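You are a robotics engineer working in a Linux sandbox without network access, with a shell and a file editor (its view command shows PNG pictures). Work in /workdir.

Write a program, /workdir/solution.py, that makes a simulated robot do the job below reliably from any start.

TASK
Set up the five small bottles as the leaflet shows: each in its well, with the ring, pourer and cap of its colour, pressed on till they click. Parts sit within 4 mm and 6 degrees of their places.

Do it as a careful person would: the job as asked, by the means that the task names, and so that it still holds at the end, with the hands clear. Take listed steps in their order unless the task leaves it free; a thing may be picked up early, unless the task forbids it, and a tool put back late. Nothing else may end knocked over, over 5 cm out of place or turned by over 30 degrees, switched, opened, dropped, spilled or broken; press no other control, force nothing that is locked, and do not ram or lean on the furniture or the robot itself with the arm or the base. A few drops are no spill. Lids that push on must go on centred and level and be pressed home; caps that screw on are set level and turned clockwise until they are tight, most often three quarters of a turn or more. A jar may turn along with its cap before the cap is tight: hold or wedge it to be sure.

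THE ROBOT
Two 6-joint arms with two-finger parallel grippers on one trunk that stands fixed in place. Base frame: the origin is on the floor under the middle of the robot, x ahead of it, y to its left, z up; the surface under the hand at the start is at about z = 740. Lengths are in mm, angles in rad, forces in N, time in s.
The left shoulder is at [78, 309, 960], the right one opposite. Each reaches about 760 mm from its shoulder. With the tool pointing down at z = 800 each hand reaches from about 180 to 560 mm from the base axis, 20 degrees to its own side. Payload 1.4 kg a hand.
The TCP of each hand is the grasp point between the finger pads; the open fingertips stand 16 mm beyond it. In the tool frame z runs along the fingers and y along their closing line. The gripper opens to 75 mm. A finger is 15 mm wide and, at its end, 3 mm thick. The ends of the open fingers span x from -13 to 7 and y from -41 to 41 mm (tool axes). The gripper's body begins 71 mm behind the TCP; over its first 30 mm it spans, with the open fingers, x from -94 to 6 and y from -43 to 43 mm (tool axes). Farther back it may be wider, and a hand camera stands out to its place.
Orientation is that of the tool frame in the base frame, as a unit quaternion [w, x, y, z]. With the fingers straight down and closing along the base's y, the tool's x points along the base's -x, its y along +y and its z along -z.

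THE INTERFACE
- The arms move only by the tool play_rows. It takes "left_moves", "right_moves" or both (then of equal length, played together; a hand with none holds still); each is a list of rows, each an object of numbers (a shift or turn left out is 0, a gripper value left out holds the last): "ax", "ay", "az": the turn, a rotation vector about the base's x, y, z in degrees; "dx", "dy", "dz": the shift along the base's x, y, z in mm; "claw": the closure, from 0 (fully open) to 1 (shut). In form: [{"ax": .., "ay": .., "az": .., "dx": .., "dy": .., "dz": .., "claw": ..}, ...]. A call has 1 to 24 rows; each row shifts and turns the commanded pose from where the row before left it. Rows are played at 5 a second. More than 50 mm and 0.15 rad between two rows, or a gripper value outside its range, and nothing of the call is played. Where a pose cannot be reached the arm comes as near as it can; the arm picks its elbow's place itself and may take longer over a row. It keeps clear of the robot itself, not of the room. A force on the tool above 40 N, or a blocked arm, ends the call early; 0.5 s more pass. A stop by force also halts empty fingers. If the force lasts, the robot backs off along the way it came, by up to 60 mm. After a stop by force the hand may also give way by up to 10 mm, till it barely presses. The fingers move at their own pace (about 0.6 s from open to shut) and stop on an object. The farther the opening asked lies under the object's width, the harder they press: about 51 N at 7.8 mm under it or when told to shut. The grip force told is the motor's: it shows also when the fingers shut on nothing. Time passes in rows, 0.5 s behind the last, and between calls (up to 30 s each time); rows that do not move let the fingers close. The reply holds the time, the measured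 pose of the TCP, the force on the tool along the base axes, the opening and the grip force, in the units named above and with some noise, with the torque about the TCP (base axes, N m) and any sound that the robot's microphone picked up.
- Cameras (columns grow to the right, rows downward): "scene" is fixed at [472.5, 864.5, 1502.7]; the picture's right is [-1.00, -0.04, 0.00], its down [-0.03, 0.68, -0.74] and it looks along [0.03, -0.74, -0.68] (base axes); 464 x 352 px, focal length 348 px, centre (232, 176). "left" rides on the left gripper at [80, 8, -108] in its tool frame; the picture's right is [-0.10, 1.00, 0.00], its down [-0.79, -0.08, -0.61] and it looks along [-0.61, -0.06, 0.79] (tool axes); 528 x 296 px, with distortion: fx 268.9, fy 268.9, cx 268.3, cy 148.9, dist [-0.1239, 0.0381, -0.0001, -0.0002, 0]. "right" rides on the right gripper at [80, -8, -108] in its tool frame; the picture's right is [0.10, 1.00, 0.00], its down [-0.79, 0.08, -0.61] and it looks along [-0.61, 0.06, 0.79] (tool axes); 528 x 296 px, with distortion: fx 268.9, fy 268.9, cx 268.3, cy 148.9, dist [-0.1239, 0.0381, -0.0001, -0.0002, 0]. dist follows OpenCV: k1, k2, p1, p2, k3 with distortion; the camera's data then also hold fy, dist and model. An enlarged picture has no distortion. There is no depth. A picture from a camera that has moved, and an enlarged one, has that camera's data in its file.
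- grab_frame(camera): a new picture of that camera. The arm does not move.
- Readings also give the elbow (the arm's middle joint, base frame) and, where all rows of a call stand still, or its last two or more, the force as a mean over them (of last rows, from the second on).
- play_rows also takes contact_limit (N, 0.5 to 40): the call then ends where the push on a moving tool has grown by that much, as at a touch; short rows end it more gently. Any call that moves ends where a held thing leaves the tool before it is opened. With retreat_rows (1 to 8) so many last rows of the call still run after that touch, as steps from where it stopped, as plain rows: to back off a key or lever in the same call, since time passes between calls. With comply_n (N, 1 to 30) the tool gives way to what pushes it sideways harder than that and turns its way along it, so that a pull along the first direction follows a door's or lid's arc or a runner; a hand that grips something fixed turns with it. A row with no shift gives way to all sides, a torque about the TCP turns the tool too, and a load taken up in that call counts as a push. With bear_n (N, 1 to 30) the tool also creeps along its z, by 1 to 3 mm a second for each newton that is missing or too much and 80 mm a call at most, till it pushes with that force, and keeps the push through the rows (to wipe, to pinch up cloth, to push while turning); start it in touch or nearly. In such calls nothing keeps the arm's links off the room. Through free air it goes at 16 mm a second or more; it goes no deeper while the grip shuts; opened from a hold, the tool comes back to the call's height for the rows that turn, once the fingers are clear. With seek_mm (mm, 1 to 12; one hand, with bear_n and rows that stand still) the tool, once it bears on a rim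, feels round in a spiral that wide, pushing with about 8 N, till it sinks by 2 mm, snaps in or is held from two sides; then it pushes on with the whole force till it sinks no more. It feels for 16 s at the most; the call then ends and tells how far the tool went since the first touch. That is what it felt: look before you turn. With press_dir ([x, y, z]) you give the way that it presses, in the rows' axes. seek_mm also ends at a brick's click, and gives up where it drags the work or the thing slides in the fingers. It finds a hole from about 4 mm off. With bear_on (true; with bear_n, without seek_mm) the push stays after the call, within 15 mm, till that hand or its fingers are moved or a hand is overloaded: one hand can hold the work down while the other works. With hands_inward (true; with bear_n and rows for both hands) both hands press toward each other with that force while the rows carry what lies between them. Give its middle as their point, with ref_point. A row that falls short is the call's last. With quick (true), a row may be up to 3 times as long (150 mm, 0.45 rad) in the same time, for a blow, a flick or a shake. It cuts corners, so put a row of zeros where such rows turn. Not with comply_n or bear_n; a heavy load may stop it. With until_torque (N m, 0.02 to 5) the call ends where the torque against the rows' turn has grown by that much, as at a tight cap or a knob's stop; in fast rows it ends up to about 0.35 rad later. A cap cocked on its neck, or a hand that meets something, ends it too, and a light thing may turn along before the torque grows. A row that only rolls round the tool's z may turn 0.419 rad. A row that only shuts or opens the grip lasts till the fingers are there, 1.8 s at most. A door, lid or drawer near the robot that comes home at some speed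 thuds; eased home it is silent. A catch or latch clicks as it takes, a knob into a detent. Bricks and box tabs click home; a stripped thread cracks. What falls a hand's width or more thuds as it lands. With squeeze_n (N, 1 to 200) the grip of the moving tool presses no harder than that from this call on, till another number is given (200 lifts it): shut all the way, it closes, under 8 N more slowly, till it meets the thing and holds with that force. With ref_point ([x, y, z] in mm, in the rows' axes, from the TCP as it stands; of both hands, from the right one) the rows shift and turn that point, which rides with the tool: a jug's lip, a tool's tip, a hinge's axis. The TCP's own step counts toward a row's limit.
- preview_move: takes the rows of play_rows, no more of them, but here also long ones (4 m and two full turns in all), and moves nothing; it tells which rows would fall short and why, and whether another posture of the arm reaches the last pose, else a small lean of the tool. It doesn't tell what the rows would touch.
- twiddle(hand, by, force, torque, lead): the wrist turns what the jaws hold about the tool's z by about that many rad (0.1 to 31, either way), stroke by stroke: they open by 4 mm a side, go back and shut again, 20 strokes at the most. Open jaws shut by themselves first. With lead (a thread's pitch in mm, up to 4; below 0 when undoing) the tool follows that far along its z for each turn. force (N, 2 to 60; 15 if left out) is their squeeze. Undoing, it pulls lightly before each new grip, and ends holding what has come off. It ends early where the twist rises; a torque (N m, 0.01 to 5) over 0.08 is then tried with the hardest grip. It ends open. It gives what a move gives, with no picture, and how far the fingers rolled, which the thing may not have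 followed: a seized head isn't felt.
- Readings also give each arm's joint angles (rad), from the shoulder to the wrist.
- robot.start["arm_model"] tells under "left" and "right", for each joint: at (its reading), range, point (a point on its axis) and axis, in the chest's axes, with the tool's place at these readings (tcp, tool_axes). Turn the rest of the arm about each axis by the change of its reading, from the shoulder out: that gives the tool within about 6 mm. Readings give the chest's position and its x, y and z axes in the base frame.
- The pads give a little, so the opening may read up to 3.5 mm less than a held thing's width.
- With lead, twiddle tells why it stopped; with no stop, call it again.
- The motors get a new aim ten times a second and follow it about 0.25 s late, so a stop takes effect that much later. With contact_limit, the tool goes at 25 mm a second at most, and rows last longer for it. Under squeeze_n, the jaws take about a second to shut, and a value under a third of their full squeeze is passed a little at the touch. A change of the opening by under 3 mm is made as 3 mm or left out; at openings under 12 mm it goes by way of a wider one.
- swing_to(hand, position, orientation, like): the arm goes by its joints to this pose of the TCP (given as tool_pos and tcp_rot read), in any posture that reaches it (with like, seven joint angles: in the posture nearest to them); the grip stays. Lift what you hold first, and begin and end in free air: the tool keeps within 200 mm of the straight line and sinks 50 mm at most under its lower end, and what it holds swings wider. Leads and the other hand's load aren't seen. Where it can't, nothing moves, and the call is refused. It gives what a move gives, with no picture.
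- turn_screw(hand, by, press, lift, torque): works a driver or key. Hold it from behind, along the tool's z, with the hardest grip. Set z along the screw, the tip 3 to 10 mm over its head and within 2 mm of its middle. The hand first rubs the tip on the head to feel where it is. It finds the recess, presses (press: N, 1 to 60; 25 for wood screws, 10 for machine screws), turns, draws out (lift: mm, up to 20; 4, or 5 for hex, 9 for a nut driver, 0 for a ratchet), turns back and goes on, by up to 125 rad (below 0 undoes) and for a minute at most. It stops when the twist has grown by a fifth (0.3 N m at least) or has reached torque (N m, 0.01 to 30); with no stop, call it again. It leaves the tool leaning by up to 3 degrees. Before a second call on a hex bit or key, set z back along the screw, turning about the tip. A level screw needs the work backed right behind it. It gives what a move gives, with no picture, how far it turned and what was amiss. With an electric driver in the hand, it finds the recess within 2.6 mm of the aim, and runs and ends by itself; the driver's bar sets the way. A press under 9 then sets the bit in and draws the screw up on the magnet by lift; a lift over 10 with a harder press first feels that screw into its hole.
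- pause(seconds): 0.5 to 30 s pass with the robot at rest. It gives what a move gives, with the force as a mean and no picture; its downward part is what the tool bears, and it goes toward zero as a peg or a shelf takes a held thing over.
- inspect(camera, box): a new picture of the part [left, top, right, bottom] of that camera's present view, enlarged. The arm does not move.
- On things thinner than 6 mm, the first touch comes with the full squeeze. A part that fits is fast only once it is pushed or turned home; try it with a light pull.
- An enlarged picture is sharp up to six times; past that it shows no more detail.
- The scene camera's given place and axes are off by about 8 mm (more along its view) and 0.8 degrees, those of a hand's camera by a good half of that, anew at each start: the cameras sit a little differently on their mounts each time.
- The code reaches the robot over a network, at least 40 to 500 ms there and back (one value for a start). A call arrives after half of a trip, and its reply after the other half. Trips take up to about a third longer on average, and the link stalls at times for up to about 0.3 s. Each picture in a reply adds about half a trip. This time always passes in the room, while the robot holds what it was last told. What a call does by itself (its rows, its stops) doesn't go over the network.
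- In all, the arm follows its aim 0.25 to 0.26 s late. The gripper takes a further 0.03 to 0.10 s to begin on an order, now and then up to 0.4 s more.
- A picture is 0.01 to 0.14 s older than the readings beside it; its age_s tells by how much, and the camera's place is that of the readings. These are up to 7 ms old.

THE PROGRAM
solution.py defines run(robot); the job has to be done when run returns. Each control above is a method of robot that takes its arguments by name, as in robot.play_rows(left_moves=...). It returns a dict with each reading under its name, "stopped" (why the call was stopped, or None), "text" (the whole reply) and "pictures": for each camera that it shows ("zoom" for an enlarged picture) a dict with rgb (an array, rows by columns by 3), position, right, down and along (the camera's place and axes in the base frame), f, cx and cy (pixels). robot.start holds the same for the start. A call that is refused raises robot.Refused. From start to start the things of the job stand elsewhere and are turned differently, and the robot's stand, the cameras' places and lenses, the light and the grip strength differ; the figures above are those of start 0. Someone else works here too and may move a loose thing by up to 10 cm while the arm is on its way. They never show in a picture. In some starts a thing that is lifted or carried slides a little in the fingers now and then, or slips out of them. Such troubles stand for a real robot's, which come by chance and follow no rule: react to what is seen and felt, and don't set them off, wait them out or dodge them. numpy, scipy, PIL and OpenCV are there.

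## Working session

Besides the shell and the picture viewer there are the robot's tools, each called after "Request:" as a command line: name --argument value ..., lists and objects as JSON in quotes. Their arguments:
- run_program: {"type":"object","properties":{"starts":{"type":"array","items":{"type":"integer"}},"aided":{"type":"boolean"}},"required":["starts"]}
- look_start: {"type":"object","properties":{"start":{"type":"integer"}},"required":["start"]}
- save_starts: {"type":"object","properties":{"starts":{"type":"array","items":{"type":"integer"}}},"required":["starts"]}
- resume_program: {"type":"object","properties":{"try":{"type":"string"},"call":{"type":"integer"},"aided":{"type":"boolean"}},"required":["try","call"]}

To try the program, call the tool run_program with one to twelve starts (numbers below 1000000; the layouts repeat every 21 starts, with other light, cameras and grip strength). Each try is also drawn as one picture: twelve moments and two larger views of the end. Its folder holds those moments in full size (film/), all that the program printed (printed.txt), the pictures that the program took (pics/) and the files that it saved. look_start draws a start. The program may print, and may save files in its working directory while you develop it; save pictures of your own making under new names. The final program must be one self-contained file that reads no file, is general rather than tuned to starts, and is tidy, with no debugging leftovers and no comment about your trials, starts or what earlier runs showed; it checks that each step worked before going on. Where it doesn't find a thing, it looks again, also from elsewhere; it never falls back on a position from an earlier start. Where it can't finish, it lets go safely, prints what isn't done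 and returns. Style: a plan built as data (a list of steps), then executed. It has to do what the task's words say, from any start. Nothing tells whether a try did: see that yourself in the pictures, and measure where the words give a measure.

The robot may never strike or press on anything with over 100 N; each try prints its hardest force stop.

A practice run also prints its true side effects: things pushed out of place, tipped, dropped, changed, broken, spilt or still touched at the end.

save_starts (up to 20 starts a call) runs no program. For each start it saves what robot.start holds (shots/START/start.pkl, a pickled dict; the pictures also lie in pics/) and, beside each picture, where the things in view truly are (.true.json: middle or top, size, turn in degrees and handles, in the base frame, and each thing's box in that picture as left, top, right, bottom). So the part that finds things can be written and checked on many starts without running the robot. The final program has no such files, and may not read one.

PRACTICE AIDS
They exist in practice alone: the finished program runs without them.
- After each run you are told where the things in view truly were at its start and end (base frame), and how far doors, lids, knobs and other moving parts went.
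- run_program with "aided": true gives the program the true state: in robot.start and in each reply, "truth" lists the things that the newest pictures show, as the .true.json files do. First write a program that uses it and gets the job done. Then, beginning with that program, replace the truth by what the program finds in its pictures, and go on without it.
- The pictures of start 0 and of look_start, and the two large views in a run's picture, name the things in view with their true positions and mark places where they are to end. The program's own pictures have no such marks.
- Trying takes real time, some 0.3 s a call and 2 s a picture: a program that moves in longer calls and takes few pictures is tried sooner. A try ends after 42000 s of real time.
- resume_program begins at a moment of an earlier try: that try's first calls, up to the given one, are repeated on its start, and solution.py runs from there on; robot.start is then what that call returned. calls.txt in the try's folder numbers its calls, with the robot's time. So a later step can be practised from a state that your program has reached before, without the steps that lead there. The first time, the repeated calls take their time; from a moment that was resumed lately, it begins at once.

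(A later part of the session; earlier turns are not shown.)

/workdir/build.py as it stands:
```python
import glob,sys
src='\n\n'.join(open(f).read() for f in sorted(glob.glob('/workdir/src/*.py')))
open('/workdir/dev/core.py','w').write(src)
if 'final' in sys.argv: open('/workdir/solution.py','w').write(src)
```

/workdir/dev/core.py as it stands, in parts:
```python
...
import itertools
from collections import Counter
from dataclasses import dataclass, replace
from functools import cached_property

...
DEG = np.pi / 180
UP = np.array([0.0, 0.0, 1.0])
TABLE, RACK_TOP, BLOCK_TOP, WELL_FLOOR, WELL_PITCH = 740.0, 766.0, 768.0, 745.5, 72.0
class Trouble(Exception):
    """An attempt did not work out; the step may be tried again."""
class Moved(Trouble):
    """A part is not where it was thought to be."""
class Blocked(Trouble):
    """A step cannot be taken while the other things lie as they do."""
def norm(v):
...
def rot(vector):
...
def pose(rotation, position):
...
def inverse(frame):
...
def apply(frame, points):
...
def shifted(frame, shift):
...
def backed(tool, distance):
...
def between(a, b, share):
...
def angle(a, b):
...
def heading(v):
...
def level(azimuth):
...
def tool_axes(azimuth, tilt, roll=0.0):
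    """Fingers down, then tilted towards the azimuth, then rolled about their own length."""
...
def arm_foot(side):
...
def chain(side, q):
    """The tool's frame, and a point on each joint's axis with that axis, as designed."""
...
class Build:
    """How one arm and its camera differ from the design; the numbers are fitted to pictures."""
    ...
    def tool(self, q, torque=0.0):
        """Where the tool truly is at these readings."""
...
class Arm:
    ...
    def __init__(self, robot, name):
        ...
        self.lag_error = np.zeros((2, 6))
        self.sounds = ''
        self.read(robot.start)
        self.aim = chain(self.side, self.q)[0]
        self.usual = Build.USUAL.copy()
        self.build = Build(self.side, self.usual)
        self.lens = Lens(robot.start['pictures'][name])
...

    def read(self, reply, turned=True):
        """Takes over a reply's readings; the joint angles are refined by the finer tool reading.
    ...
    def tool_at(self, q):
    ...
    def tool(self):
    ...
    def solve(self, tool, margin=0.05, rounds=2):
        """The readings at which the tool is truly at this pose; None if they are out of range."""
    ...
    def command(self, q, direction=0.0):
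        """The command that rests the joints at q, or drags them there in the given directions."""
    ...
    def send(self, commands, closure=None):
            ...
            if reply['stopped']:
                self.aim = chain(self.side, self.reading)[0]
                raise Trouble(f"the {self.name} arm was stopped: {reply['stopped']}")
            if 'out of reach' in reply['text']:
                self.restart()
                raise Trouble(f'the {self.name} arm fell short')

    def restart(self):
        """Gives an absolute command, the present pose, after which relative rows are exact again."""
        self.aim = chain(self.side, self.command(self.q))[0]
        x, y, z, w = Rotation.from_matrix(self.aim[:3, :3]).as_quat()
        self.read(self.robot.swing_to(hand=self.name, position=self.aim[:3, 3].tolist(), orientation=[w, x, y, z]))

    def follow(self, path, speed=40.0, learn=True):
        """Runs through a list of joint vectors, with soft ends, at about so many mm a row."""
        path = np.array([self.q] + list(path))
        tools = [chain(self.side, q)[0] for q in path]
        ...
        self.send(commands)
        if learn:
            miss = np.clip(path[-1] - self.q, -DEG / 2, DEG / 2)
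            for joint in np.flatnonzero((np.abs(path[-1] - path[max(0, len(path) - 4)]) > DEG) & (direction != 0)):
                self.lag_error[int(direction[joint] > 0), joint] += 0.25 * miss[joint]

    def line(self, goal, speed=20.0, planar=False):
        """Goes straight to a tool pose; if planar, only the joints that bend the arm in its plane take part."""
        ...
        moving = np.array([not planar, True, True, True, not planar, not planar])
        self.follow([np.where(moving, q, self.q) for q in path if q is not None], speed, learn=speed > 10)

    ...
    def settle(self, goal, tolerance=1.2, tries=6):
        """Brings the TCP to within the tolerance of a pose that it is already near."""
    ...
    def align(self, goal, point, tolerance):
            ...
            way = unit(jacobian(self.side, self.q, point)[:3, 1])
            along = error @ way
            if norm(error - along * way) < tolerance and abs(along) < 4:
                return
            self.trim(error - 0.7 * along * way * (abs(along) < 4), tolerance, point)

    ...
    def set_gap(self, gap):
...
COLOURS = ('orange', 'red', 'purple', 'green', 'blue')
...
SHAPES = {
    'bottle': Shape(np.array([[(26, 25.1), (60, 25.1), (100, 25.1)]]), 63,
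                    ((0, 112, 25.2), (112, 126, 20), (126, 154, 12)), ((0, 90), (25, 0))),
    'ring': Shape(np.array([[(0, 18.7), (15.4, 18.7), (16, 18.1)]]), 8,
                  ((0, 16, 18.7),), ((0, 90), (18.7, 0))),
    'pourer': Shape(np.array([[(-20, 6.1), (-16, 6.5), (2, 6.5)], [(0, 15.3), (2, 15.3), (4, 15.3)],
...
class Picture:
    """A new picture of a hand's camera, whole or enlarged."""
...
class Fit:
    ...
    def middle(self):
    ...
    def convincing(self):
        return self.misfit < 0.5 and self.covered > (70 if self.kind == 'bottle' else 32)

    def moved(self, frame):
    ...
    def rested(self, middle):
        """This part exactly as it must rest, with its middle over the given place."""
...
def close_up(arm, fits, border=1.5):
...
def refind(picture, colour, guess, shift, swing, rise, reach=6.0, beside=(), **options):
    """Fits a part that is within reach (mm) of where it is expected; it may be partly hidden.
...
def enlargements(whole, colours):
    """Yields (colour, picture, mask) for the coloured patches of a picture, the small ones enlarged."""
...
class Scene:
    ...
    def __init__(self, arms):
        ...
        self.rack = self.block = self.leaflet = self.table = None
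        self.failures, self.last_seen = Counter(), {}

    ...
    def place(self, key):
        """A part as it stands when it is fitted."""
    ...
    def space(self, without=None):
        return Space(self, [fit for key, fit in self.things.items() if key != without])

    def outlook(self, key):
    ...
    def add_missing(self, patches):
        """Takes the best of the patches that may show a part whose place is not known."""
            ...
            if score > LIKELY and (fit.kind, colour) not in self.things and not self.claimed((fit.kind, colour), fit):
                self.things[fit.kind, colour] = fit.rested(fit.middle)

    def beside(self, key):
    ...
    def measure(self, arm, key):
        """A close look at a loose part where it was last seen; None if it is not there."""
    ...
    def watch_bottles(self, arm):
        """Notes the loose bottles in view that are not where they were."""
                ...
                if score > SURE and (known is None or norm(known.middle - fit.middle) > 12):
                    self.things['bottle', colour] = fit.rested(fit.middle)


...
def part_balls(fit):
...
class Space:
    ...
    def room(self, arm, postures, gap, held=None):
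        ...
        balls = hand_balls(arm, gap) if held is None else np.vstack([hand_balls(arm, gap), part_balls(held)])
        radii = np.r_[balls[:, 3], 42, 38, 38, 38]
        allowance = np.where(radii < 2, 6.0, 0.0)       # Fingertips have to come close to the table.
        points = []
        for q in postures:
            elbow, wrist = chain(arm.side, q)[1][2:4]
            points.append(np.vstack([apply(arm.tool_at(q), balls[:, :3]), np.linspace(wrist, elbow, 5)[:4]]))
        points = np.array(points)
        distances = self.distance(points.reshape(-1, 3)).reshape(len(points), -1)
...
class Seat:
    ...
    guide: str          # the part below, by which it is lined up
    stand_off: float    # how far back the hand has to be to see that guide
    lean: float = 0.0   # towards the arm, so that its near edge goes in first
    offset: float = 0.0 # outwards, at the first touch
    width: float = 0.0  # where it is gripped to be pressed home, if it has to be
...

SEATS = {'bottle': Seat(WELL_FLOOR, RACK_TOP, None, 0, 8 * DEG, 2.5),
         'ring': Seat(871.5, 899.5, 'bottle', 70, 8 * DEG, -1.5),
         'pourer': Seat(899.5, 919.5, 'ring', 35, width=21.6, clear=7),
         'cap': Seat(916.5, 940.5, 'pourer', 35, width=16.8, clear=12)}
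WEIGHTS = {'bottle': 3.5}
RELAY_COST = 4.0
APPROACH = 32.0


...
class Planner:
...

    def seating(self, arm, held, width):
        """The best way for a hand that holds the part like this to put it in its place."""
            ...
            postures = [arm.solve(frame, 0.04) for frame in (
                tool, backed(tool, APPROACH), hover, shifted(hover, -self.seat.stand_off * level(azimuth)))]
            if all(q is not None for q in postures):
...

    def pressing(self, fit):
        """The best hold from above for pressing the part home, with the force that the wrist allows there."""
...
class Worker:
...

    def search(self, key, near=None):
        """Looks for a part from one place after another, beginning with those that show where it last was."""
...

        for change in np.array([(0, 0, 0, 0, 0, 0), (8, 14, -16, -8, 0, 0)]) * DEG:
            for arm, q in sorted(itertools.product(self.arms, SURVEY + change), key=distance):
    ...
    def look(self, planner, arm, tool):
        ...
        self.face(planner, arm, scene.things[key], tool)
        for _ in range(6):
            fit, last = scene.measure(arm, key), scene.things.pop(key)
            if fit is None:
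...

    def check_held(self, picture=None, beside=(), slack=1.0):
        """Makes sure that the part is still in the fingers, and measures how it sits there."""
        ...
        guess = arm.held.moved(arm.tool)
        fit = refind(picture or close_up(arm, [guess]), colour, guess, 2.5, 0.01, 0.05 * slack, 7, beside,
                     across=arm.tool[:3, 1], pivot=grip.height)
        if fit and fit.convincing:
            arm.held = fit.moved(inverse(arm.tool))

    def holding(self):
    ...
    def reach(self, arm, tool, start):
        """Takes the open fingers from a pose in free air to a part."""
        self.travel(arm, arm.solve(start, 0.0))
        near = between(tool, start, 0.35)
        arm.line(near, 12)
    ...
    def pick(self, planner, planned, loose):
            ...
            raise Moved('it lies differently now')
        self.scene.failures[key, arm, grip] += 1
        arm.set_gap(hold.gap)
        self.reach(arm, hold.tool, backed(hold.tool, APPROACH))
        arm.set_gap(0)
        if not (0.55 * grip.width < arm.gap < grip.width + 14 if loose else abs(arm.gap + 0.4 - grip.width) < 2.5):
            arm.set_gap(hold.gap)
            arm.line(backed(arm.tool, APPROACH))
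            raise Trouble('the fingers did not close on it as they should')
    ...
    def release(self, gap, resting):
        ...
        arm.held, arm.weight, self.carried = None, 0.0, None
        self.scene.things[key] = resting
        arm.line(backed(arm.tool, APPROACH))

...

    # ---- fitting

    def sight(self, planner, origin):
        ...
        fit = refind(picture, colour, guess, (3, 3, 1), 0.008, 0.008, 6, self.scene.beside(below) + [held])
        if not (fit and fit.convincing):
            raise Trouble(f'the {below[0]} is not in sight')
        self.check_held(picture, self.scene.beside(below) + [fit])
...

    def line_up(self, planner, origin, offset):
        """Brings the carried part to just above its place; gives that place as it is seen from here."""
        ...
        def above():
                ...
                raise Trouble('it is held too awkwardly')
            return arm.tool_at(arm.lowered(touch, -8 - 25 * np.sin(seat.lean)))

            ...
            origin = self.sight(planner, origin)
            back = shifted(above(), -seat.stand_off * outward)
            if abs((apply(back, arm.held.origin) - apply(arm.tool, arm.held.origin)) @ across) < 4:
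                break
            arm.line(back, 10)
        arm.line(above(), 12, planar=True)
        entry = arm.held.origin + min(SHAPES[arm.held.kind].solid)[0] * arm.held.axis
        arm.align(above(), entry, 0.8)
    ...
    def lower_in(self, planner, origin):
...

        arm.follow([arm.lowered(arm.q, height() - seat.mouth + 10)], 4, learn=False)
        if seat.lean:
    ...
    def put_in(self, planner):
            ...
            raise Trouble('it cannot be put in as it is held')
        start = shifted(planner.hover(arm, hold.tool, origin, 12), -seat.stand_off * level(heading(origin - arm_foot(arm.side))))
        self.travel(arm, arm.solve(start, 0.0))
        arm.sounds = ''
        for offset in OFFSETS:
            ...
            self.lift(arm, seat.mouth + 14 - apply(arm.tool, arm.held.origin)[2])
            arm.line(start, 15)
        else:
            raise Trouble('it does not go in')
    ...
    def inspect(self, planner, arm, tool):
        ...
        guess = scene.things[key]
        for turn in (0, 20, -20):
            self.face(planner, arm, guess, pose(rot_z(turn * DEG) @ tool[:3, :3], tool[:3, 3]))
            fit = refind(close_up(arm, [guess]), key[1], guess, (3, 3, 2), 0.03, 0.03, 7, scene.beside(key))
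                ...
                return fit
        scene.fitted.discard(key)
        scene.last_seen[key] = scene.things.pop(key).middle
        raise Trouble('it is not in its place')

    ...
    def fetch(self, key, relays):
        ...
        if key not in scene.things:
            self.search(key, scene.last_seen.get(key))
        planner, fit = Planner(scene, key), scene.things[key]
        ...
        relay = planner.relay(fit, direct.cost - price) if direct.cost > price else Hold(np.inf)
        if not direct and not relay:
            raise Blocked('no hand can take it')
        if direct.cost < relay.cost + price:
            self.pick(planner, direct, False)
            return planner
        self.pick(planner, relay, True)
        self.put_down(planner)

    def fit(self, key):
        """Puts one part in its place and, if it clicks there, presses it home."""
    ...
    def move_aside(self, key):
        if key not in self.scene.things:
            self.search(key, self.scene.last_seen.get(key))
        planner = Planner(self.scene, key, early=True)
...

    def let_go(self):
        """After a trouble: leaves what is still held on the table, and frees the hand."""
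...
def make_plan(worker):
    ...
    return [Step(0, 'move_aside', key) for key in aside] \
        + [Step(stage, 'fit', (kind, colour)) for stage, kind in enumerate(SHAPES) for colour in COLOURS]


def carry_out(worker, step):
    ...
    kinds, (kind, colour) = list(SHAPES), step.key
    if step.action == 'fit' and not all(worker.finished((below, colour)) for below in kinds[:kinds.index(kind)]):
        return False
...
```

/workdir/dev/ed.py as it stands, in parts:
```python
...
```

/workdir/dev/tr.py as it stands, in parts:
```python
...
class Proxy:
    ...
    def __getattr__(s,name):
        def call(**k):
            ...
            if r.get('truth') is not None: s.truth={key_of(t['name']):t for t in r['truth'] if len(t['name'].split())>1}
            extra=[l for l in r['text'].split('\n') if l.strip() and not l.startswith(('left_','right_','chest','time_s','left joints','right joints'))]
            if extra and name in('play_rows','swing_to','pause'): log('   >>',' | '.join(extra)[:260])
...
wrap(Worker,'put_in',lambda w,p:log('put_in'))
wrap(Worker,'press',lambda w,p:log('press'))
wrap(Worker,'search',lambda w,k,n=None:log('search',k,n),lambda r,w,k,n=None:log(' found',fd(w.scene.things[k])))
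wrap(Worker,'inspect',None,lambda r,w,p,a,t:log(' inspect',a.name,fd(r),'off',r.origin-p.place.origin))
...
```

View /workdir/start0/pics/000_scene.png

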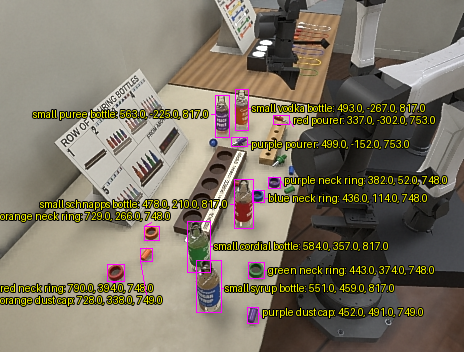

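```bash
cd /workdir; cat > /tmp/e.py <<'E'
import sys;sys.path.insert(0,'/workdir/dev')
from ed import *
sub('a',"from collections import Counter\n","from collections import Counter\nfrom contextlib import suppress\n")
# ---- arm
sub('b',"""        self.sounds = ''
        self.read(robot.start)
        self.aim = chain(self.side, self.q)[0]
""","""        self.sounds = ''
        self.read(robot.start)
        self.aim = chain(self.side, self.q)[0]  # the commanded pose
        self.hindered = False                   # if so, that pose is known only roughly
""")
sub('b',"""                self.aim = chain(self.side, self.reading)[0]
                raise Trouble(f"the {self.name} arm was stopped: {reply['stopped']}")
            if 'out of reach' in reply['text']:
                self.restart()
                raise Trouble(f'the {self.name} arm fell short')
""","""                self.aim = chain(self.side, self.reading)[0]
                self.give_up(f"was stopped: {reply['stopped']}")
            if 'out of reach' in reply['text']:
                self.restart()
                self.give_up('fell short')

    def give_up(self, why):
        self.hindered = True
        raise Trouble(f'the {self.name} arm {why}')
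""")
sub('b',"""        self.aim = chain(self.side, self.command(self.q))[0]
        x, y, z, w = Rotation.from_matrix(self.aim[:3, :3]).as_quat()
        self.read(self.robot.swing_to(hand=self.name, position=self.aim[:3, 3].tolist(), orientation=[w, x, y, z]))
""","""        aim = chain(self.side, self.command(self.q))[0]
        x, y, z, w = Rotation.from_matrix(aim[:3, :3]).as_quat().tolist()
        with suppress(self.robot.Refused):
            self.read(self.robot.swing_to(hand=self.name, position=aim[:3, 3].tolist(), orientation=[w, x, y, z],
                                          like=np.insert(self.q, 2, 0).tolist()))
            self.aim, self.hindered = aim, False
""")
sub('b','''    def follow(self, path, speed=40.0, learn=True):
        """Runs through a list of joint vectors, with soft ends, at about so many mm a row."""''','''    def follow(self, path, speed=40.0):
        """Runs through a list of joint vectors, with soft ends, at about so many mm a row.

        Only slow moves may touch anything. Fast ones have to arrive, and teach the joints' friction."""''')
sub('b',"""        if learn:
            miss = np.clip(path[-1] - self.q, -DEG / 2, DEG / 2)
""","""        if speed > 10:
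            if np.abs(path[-1] - self.q).max() > 3 * DEG:
                self.give_up('did not arrive')
            miss = np.clip(path[-1] - self.q, -DEG / 2, DEG / 2)
""")
sub('b',"for q in path if q is not None], speed, learn=speed > 10)","for q in path if q is not None], speed)")
sub('b',"""            along = error @ way
""","""            along = error @ way
            if norm(error) > 12:
                self.give_up('strayed')
""")
# ---- vision
sub('c',"self.covered > (70 if self.kind == 'bottle' else 32)","self.covered > {'bottle': 42, 'cap': 20}.get(self.kind, 32)")
# ---- scene
sub('d',"self.failures, self.last_seen = Counter(), {}","self.failures, self.lost = Counter(), {}")
sub('d',"""        return Space(self, [fit for key, fit in self.things.items() if key != without])
""","""        return Space(self, [fit for key, fit in {**self.lost, **self.things}.items() if key != without])

    def note(self, key, fit):
        self.things[key] = fit
        self.lost.pop(key, None)

    def lose(self, key, fit=None):
        \"\"\"A part that is not seen where it should be still counts as an obstacle there, until it is found.\"\"\"
        self.lost[key] = self.things.pop(key, fit)
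        self.fitted.discard(key)
""")
sub('d',"                self.things[fit.kind, colour] = fit.rested(fit.middle)","                self.note((fit.kind, colour), fit.rested(fit.middle))")
sub('d',"                    self.things['bottle', colour] = fit.rested(fit.middle)","                    self.note(('bottle', colour), fit.rested(fit.middle))")
# ---- planning
sub('e',"""        radii = np.r_[balls[:, 3], 42, 38, 38, 38]
""","""        radii = np.r_[balls[:, 3], 42, 38, 38, 38, 39, 34]
""")
sub('e',"""            elbow, wrist = chain(arm.side, q)[1][2:4]
            points.append(np.vstack([apply(arm.tool_at(q), balls[:, :3]), np.linspace(wrist, elbow, 5)[:4]]))
""","""            _, (_, _, elbow, wrist, knuckle, _), axes = chain(arm.side, q + arm.build.numbers[Build.ZEROS])
            motor = knuckle + 65 * arm.side * axes[4]
            links = np.vstack([np.linspace(wrist, elbow, 5)[:4], motor, 0.6 * motor + 0.4 * wrist])
            points.append(np.vstack([apply(arm.tool_at(q), balls[:, :3]), apply(arm.build.base, links)]))
""")
sub('e',"""    stand_off: float    # how far back the hand has to be to see that guide
    lean: float = 0.0   # towards the arm, so that its near edge goes in first
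""","""    stand_off: tuple    # how far back and how far down the hand has to be to see that guide
    lean: float = 0.0   # towards the arm, so that one edge goes in first
""")
sub('e',"""SEATS = {'bottle': Seat(WELL_FLOOR, RACK_TOP, None, 0, 8 * DEG, 2.5),
         'ring': Seat(871.5, 899.5, 'bottle', 70, 8 * DEG, -1.5),
         'pourer': Seat(899.5, 919.5, 'ring', 35, width=21.6, clear=7),
         'cap': Seat(916.5, 940.5, 'pourer', 35, width=16.8, clear=12)}
""","""SEATS = {'bottle': Seat(WELL_FLOOR, RACK_TOP, None, (0, 0), -9 * DEG, -2.5),
         'ring': Seat(871.5, 899.5, 'bottle', (70, 0), 8 * DEG, -1.5),
         'pourer': Seat(899.5, 919.5, 'ring', (48, 18), width=21.6, clear=7),
         'cap': Seat(916.5, 940.5, 'pourer', (40, 14), width=16.8, clear=12)}
""")
sub('e',"""    def seating(self, arm, held, width):""","""    def standing_off(self, hover, outward):
        back, down = self.seat.stand_off
        return shifted(hover, -back * outward - down * UP)

    def seating(self, arm, held, width):""")
sub('e',"shifted(hover, -self.seat.stand_off * level(azimuth)))]","self.standing_off(hover, level(azimuth)))]")
sub('e',"""    def pressing(self, fit):""",'''    def dragging(self, fit):
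        """The best way to draw a far part nearer with the shut fingertips, set into it or behind it: (hold, end)."""
        hollow, ways = fit.kind == 'ring' and abs(fit.axis[2]) > 0.9, []
        tip, balls = np.array([2.5, 0, 16]), part_balls(fit)[:, :3]
        for arm, swerve in itertools.product(self.scene.arms, np.array([0, 20, -20, 40, -40]) * DEG):
            azimuth = heading(fit.middle - arm_foot(arm.side))
            outward, pull = level(azimuth), -DRAG * level(azimuth + swerve)
            track = self.space.distance(np.vstack([balls + share * pull for share in (0.3, 0.65, 1)])).min()
            behind = 0 if hollow else ((balls - fit.middle) @ outward).max() + 3
            for short, tilt, roll in itertools.product((0, 5, 10), range(35, 64, 4), np.array([90, -90]) * DEG):
                point = np.r_[(fit.middle + (behind - short) * outward)[:2], TABLE + 7 + short / 2]
                first, last = tool_axes(azimuth, tilt * DEG, roll), tool_axes(azimuth, (tilt - 12) * DEG, roll)
                start, end = pose(first, point - first @ tip), pose(last, point + pull - last @ tip)
                postures = [arm.solve(frame, 0.02) for frame in (start, shifted(start, 28 * UP), between(start, end, 0.5), end)]
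                cost = tilt / 30 + short / 3 + 4 * swerve ** 2 + squeeze(max(track, 0), 12)
                if all(q is not None for q in postures) and (not ways or cost < min(ways)[0]):
                    cost += squeeze(self.space.room(arm, postures, 0).min(), 6)
                    ways.append((cost, len(ways), Hold(cost, arm, start, 0), end))
        return min(ways, default=(Hold(np.inf), None))[-2:]

    def pressing(self, fit):''')
sub('e',"APPROACH = 32.0\n","APPROACH, DRAG = 32.0, 80.0\n")
# ---- skills
span('f',"    def search(self, key, near=None):","        for change in",'''    def search(self, key):
        """Looks for a part from one place after another, beginning with those that show where it last was."""
        scene = self.scene

        def distance(view):
            camera = view[0].tool_at(view[1]) @ view[0].camera_in_tool
            ray = scene.lost[key].middle - camera[:3, 3] if key in scene.lost else UP
            return angle(ray, rot(-0.3 * camera[:3, 0]) @ camera[:3, 2]) + norm(ray) / 500

''')
span('f',"        for _ in range(6):\n            fit, last","    def check_held",'''        for tolerance in (4, 0.8, 0.8, 0.8, 0.8, 0.8):
            fit, last = scene.measure(arm, key), scene.things[key]
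            if fit is None:
                scene.lose(key)
                scene.add_missing(enlargements(Picture(arm), key[1:]))
                raise Moved('it is not where it was')
            scene.note(key, fit)
            if norm(fit.middle - last.middle) < tolerance:
                break
            self.robot.pause(seconds=0.7)
        scene.watch_bottles(arm)
        return fit

    def last_look(self, arm, key):
        """Makes sure that a part still lies before the open fingers. Where they hide it, that is doubted only once."""
        scene, known = self.scene, self.scene.things[key]
        fit = refind(close_up(arm, [known]), key[1], known, (3, 3, 2), 0.05, 0.02, 7, scene.beside(key))
        if not (fit and fit.convincing and norm(fit.middle - known.middle) < 7) and not scene.failures[key, 'hidden']:
            scene.failures[key, 'hidden'] = 1
            raise Moved('it is not before the fingers')

''')
sub('f',"""        fit = refind(picture or close_up(arm, [guess]), colour, guess, 2.5, 0.01, 0.05 * slack, 7, beside,
                     across=arm.tool[:3, 1], pivot=grip.height)
        if fit and fit.convincing:
            arm.held = fit.moved(inverse(arm.tool))
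""","""        picture = picture or close_up(arm, [guess])
        for scale in (1, 2):
            fit = refind(picture, colour, guess, 2.5 * scale, 0.01, 0.05 * slack * scale ** 2, 7 * scale, beside,
                         across=arm.tool[:3, 1], pivot=grip.height)
            if fit and fit.convincing:
                arm.held = fit.moved(inverse(arm.tool))
                return
""")
sub('f','''        """Takes the open fingers from a pose in free air to a part."""
        self.travel(arm, arm.solve(start, 0.0))
''','''        """Takes the open fingers to a part from a pose before it."""
''')
sub('f',"""        self.scene.failures[key, arm, grip] += 1
        arm.set_gap(hold.gap)
        self.reach(arm, hold.tool, backed(hold.tool, APPROACH))
""","""        arm.set_gap(hold.gap)
        self.travel(arm, arm.solve(backed(hold.tool, APPROACH), 0.0))
        self.last_look(arm, key)
        self.scene.failures[key, arm, grip] += 1
        self.reach(arm, hold.tool, backed(hold.tool, APPROACH))
""")
sub('f',"""        self.scene.things[key] = resting
""","""        self.scene.note(key, resting)
""")
sub('f',"""    # ---- fitting
""",'''    def drag(self, planner):
        """Draws a part that no hand can take towards the robot."""
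        key = planner.key
        hold = planner.dragging(self.scene.things[key])[0]
        if hold:
            fit = self.look(planner, hold.arm, hold.tool)
            hold, end = planner.dragging(fit)
        if not hold:
            raise Blocked('no hand can take it')
        arm = hold.arm
        self.travel(arm, arm.solve(shifted(hold.tool, 28 * UP), 0.0))
        arm.set_gap(0)
        arm.line(shifted(hold.tool, 16 * UP), 10)
        arm.settle(shifted(hold.tool, 16 * UP), 2, 3)
        arm.line(hold.tool, 5)
        arm.line(end, 6)
        self.scene.note(key, fit.moved(pose(np.eye(3), (end[:3, 3] - hold.tool[:3, 3]) * (1, 1, 0))))
        self.lift(arm, 35)

    # ---- fitting
''')
span('f',"        if not (fit and fit.convincing):\n            raise Trouble(f'the {below[0]} is not in sight')","    def line_up",'''        guide = fit if fit and fit.convincing else guess
        self.check_held(picture, self.scene.beside(below) + [guide])
        return np.r_[guide.middle[:2], origin[2]]

''')
sub('f',"-8 - 25 * np.sin(seat.lean)))","-8 - 25 * abs(np.sin(seat.lean))))")
sub('f',"""            back = shifted(above(), -seat.stand_off * outward)
""","""            back = planner.standing_off(above(), outward)
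""")
sub('f',"""        arm.line(above(), 12, planar=True)
""","""        if seat.stand_off[1]:
            arm.line(shifted(back, seat.stand_off[1] * UP), 12, planar=True)
        arm.line(above(), 12, planar=True)
""")
sub('f',"seat.mouth + 10)], 4, learn=False)","seat.mouth + 10)], 4)")
sub('f',"""        start = shifted(planner.hover(arm, hold.tool, origin, 12), -seat.stand_off * level(heading(origin - arm_foot(arm.side))))
        self.travel(arm, arm.solve(start, 0.0))
""","""        start = planner.standing_off(planner.hover(arm, hold.tool, origin, 12), level(heading(origin - arm_foot(arm.side))))
        self.travel(arm, arm.solve(start, 0.0))
""")
sub('f',"""            arm.line(start, 15)
""","""            arm.line(shifted(start, seat.stand_off[1] * UP), 15)
            arm.line(start, 15)
""")
sub('f',"for turn in (0, 20, -20):\n            self.face","for turn in (0, 20, -20, 40, -40):\n            self.face")
sub('f',"""        scene.fitted.discard(key)
        scene.last_seen[key] = scene.things.pop(key).middle
""","""        scene.lose(key)
        self.clicked.discard(key)
""")
sub('f',"""        arm.set_gap(hold.gap)
        self.reach(arm, tool, start)
""","""        arm.set_gap(hold.gap)
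        self.travel(arm, arm.solve(start, 0.0))
        self.reach(arm, tool, start)
""")
sub('f',"self.search(key, scene.last_seen.get(key))","self.search(key)")
sub('f',"self.search(key, self.scene.last_seen.get(key))","self.search(key)")
sub('f',"""        if not direct and not relay:
            raise Blocked('no hand can take it')
        if direct.cost < relay.cost + price:
            self.pick(planner, direct, False)
            return planner
        self.pick(planner, relay, True)
        self.put_down(planner)
""","""        if not direct and not relay:
            self.drag(planner)
        elif direct.cost < relay.cost + price:
            self.pick(planner, direct, False)
            return planner
        else:
            self.pick(planner, relay, True)
            self.put_down(planner)
""")
span('f',"    def let_go(self):",None,'''    def check(self, key):
        """Looks once more at a finished part, and fits it again if it has come off."""
        self.fit(key)
        arm = min(self.arms, key=lambda arm: norm(self.scene.place(key).origin - arm_foot(arm.side)) + 150 * arm.parked)
        azimuth = heading(self.scene.place(key).origin - arm_foot(arm.side))
        self.inspect(Planner(self.scene, key), arm, pose(tool_axes(azimuth, 35 * DEG), 0))

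    def free(self):
        """Lifts an arm that was hindered out of whatever it touches."""
        for arm in self.arms:
            if arm.hindered:
                with suppress(Trouble):
                    if arm.held is None:
                        arm.set_gap(arm.gap + 10)
                    self.lift(arm, 45)
                arm.restart()

    def let_go(self):
        """After a trouble: leaves what is still held on the table, and frees the hand."""
        for _ in range(3):
            with suppress(Trouble):
                if self.carried and not self.holding():
                    self.carried[0].weight = 0.0
                self.free()
                if self.carried and self.holding():
                    arm, key, _ = self.carried
                    arm.weight = WEIGHTS.get(key[0], 0.0)
                    self.lift(arm, 35)
                    self.put_down(Planner(self.scene, key))
                break
        if self.carried:
            arm, key, _ = self.carried
            self.scene.lose(key, Fit(key[0], np.r_[arm.tool[:2, 3], TABLE], UP))
            arm.held, arm.weight, self.carried = None, 0.0, None
            with suppress(Trouble):
                arm.set_gap(arm.gap + 20)
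''')
sub('g',"""        + [Step(stage, 'fit', (kind, colour)) for stage, kind in enumerate(SHAPES) for colour in COLOURS]
""","""        + [Step(stage, 'fit', (kind, colour)) for stage, kind in enumerate(SHAPES, 1) for colour in COLOURS] \\
        + [Step(5, 'check', ('cap', colour)) for colour in COLOURS]
""")
sub('g',"if step.action == 'fit' and not all(","if step.action != 'move_aside' and not all(")
E
python3 /tmp/e.py && python3 build.py && cat dev/t16.py && grep -n "last_seen" src/*
```

```text
# offline planning test
from off import *
def desc(h): return 'none' if not h else '%s %4d%s c%.1f gap%.0f'%(h.arm.name[0].upper(),h.grip.slant,'e' if h.grip.endwise else '',h.cost,h.gap)
for i in map(int,sys.argv[1:]):
    S=pickle.load(open(f'/tmp/scene{i}.pkl','rb'));S.failures=Counter();t0=time.time()
    Wk=Worker.__new__(Worker);Wk.scene=S;plan=make_plan(Wk);print('==',i,'%.1fs'%(time.time()-t0));bad=[];PR=[]
    for st in plan:
        k=st.key
        if k in S.things:
            f=S.things[k];t0=time.time();aside=st.action!='fit';P=Planner(S,k,aside);d=Hold(np.inf) if aside else P.direct(f);r=None
            if d.cost>RELAY_COST: r=P.relay(f)
            h=d if r is None or d.cost<r.cost+RELAY_COST else r;t1=time.time();extra=''
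            if h:
                a=h.arm;a.gap=75
                try:
                    q=P.viewing(a,f,h.tool);a.q=PARK.copy();p=S.space().route(a,q);extra='view %.0f'%(np.abs(q-a.solve(h.tool)).max()/DEG)
                except Trouble as e: extra=str(e)
            if aside or h.cost>2.5 or 'view' not in extra: print(st.action[:4],'%-7s %-7s'%k,'r',[int(norm((f.origin-arm_foot(s))[:2])) for s in(1,-1)],'rack',apply(inverse(S.rack),f.middle)[:2].round(),'az %4.0f'%(heading(f.axis)/DEG),'| direct',desc(d),'| relay',desc(r) if r is not None else '-',extra,'%.1f+%.1fs'%(t1-t0,time.time()-t1))
            if aside:
                if h: S.things[k]=P.staging(h.arm,h.grip.held,h.grip.width)[1]
                continue
            if SEATS[k[0]].width: PR.append(desc(P.pressing(P.place))[:-6])
        S.things[k]=S.place(k);S.fitted.add(k)
    print('press',PR[5:])
```

```bash
cd /workdir; python3 - <<'E'
s=open('dev/t16.py').read()
s=s.replace("S.failures=Counter();","S.failures=Counter();S.lost={};").replace("        k=st.key\n","        k=st.key\n        if st.action=='check': continue\n")
s=s.replace("            if aside or h.cost>2.5","            if not h: g,e=P.dragging(f);extra='DRAG %.1f'%g.cost+(' tilt %.0f %s'%(angle(g.tool[:3,2],-UP)/DEG,g.tool[:3,3]-f.middle) if g else '')\n            if aside or h.cost>3.5")
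open('dev/t16.py','w').write(s)
s=open('dev/tr.py').read()
s=s.replace("'left joints','right joints'))]","'left joints','right joints','stops so far'))]")
s=s.replace("lambda w,k,n=None:log('search',k,n),lambda r,w,k,n=None:log(","lambda w,k:log('search',k),lambda r,w,k:log(")
s=s.replace("wrap(Worker,'press',","wrap(Worker,'drag',lambda w,p:log('drag'))\nwrap(Worker,'last_look',lambda w,a,k:log(' last look'))\nwrap(Worker,'press',")
open('dev/tr.py','w').write(s)
E
ls /tmp/scene*.pkl; cd dev; (python3 t16.py 0 1 5 7 > /tmp/p1.txt 2>&1 &) ; python3 t16.py 10 12 14 17 > /tmp/p2.txt 2>&1; sleep 8; cat /tmp/p1.txt /tmp/p2.txt | cut -c1-170
```

```text
/tmp/scene0.pkl
/tmp/scene1.pkl
/tmp/scene10.pkl
/tmp/scene12.pkl
/tmp/scene14.pkl
/tmp/scene17.pkl
/tmp/scene5.pkl
/tmp/scene7.pkl
== 0 6.3s
fit ring    red     r [744, 1013] rack [-355.  120.] az  165 | direct none | relay none DRAG 2.0 tilt 59 [-13.92   0.74   7.24] 0.2+0.2s
press ['L   32 c2.1', 'L   30 c1.8', 'L   32 c2.1', 'L   36 c2.8', 'R   30 c1.0']
== 1 5.9s
press ['L   30 c1.9', 'L   28 c1.2', 'L   28 c1.1', 'L   28 c1.3', 'L   30 c2.1']
== 5 5.9s
move cap     orange  r [595, 847] rack [-124.   73.] az -113 | direct none | relay L    0e c1.5 gap49 view 47 0.5+0.0s
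fit pourer  orange  r [610, 428] rack [355.  10.] az  -68 | direct none | relay R  108 c3.6 gap40 view 15 1.5+0.0s
fit pourer  red     r [636, 334] rack [458. -39.] az  144 | direct R   90 c3.7 gap40 | relay - view 20 0.1+0.0s
fit cap     green   r [692, 1047] rack [-365.   66.] az  148 | direct none | relay L    0e c5.6 gap49 view 42 0.7+0.0s
press ['L   28 c0.8', 'L   26 c0.7', 'L   24 c0.7', 'L   24 c0.7', 'L   26 c0.7']
== 7 6.4s
press ['L   22 c0.7', 'L   18 c0.7', 'L   18 c0.7', 'L   20 c0.7', 'L   24 c0.7']
== 10 6.0s
move cap     green   r [594, 913] rack [-190.   96.] az  -74 | direct none | relay L    0e c1.5 gap49 view 15 0.6+0.0s
move cap     purple  r [544, 849] rack [-132.   53.] az -121 | direct none | relay L    0e c3.7 gap49 view 19 0.7+0.0s
move pourer  purple  r [450, 743] rack [-63. -14.] az  -94 | direct none | relay L   40 c11.7 gap40 view 15 0.4+0.0s
fit pourer  orange  r [303, 393] rack [ 239. -220.] az -140 | direct none | relay L -130 c3.8 gap34 view 16 1.0+0.0s
fit pourer  red     r [553, 551] rack [217.  73.] az   -8 | direct none | relay L  128 c4.2 gap33 view 18 1.1+0.1s
fit cap     blue    r [214, 505] rack [ 135. -255.] az -113 | direct L   92 c5.0 gap35 | relay L    0e c1.2 gap49 view 18 1.4+0.0s
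press ['L   24 c0.7', 'L   16 c0.7', 'L   24 c0.7', 'L   24 c0.7', 'L   24 c0.7']
== 12 6.8s
press ['L   22 c0.7', 'L   24 c0.8', 'L   24 c1.2', 'R   22 c0.7', 'R   14 c0.7']
== 14 6.2s
move pourer  orange  r [479, 589] rack [-11. -14.] az  120 | direct none | relay R   40 c2.4 gap40 view 17 1.1+0.0s
fit pourer  purple  r [365, 388] rack [ 122. -192.] az -127 | direct L   81 c3.9 gap40 | relay - view 16 0.2+0.0s
fit pourer  blue    r [299, 518] rack [ -16. -197.] az  149 | direct R   90 c4.2 gap40 | relay L -108 c1.2 gap34 view 15 0.7+0.0s
press ['L   22 c0.7', 'L   22 c0.7', 'L   22 c0.7', 'L   26 c0.7', 'R   18 c0.7']
== 17 6.2s
fit cap     purple  r [584, 793] rack [-206.   33.] az -175 | direct none | relay L    0e c6.3 gap38 view 16 0.7+0.0s
press ['L   26 c1.0', 'L   26 c1.0', 'L   28 c1.5', 'R   28 c1.3', 'R   22 c0.7']
```

```bash
cd /workdir; cat > solution.py <<'E'
import sys;sys.path.insert(0,'/workdir/dev')
import tr
run=tr.run
E
free -m
```

```text
               total        used        free      shared  buff/cache   available
Mem:            3984         329        3604          13         276        3654
Swap:              0           0           0
```

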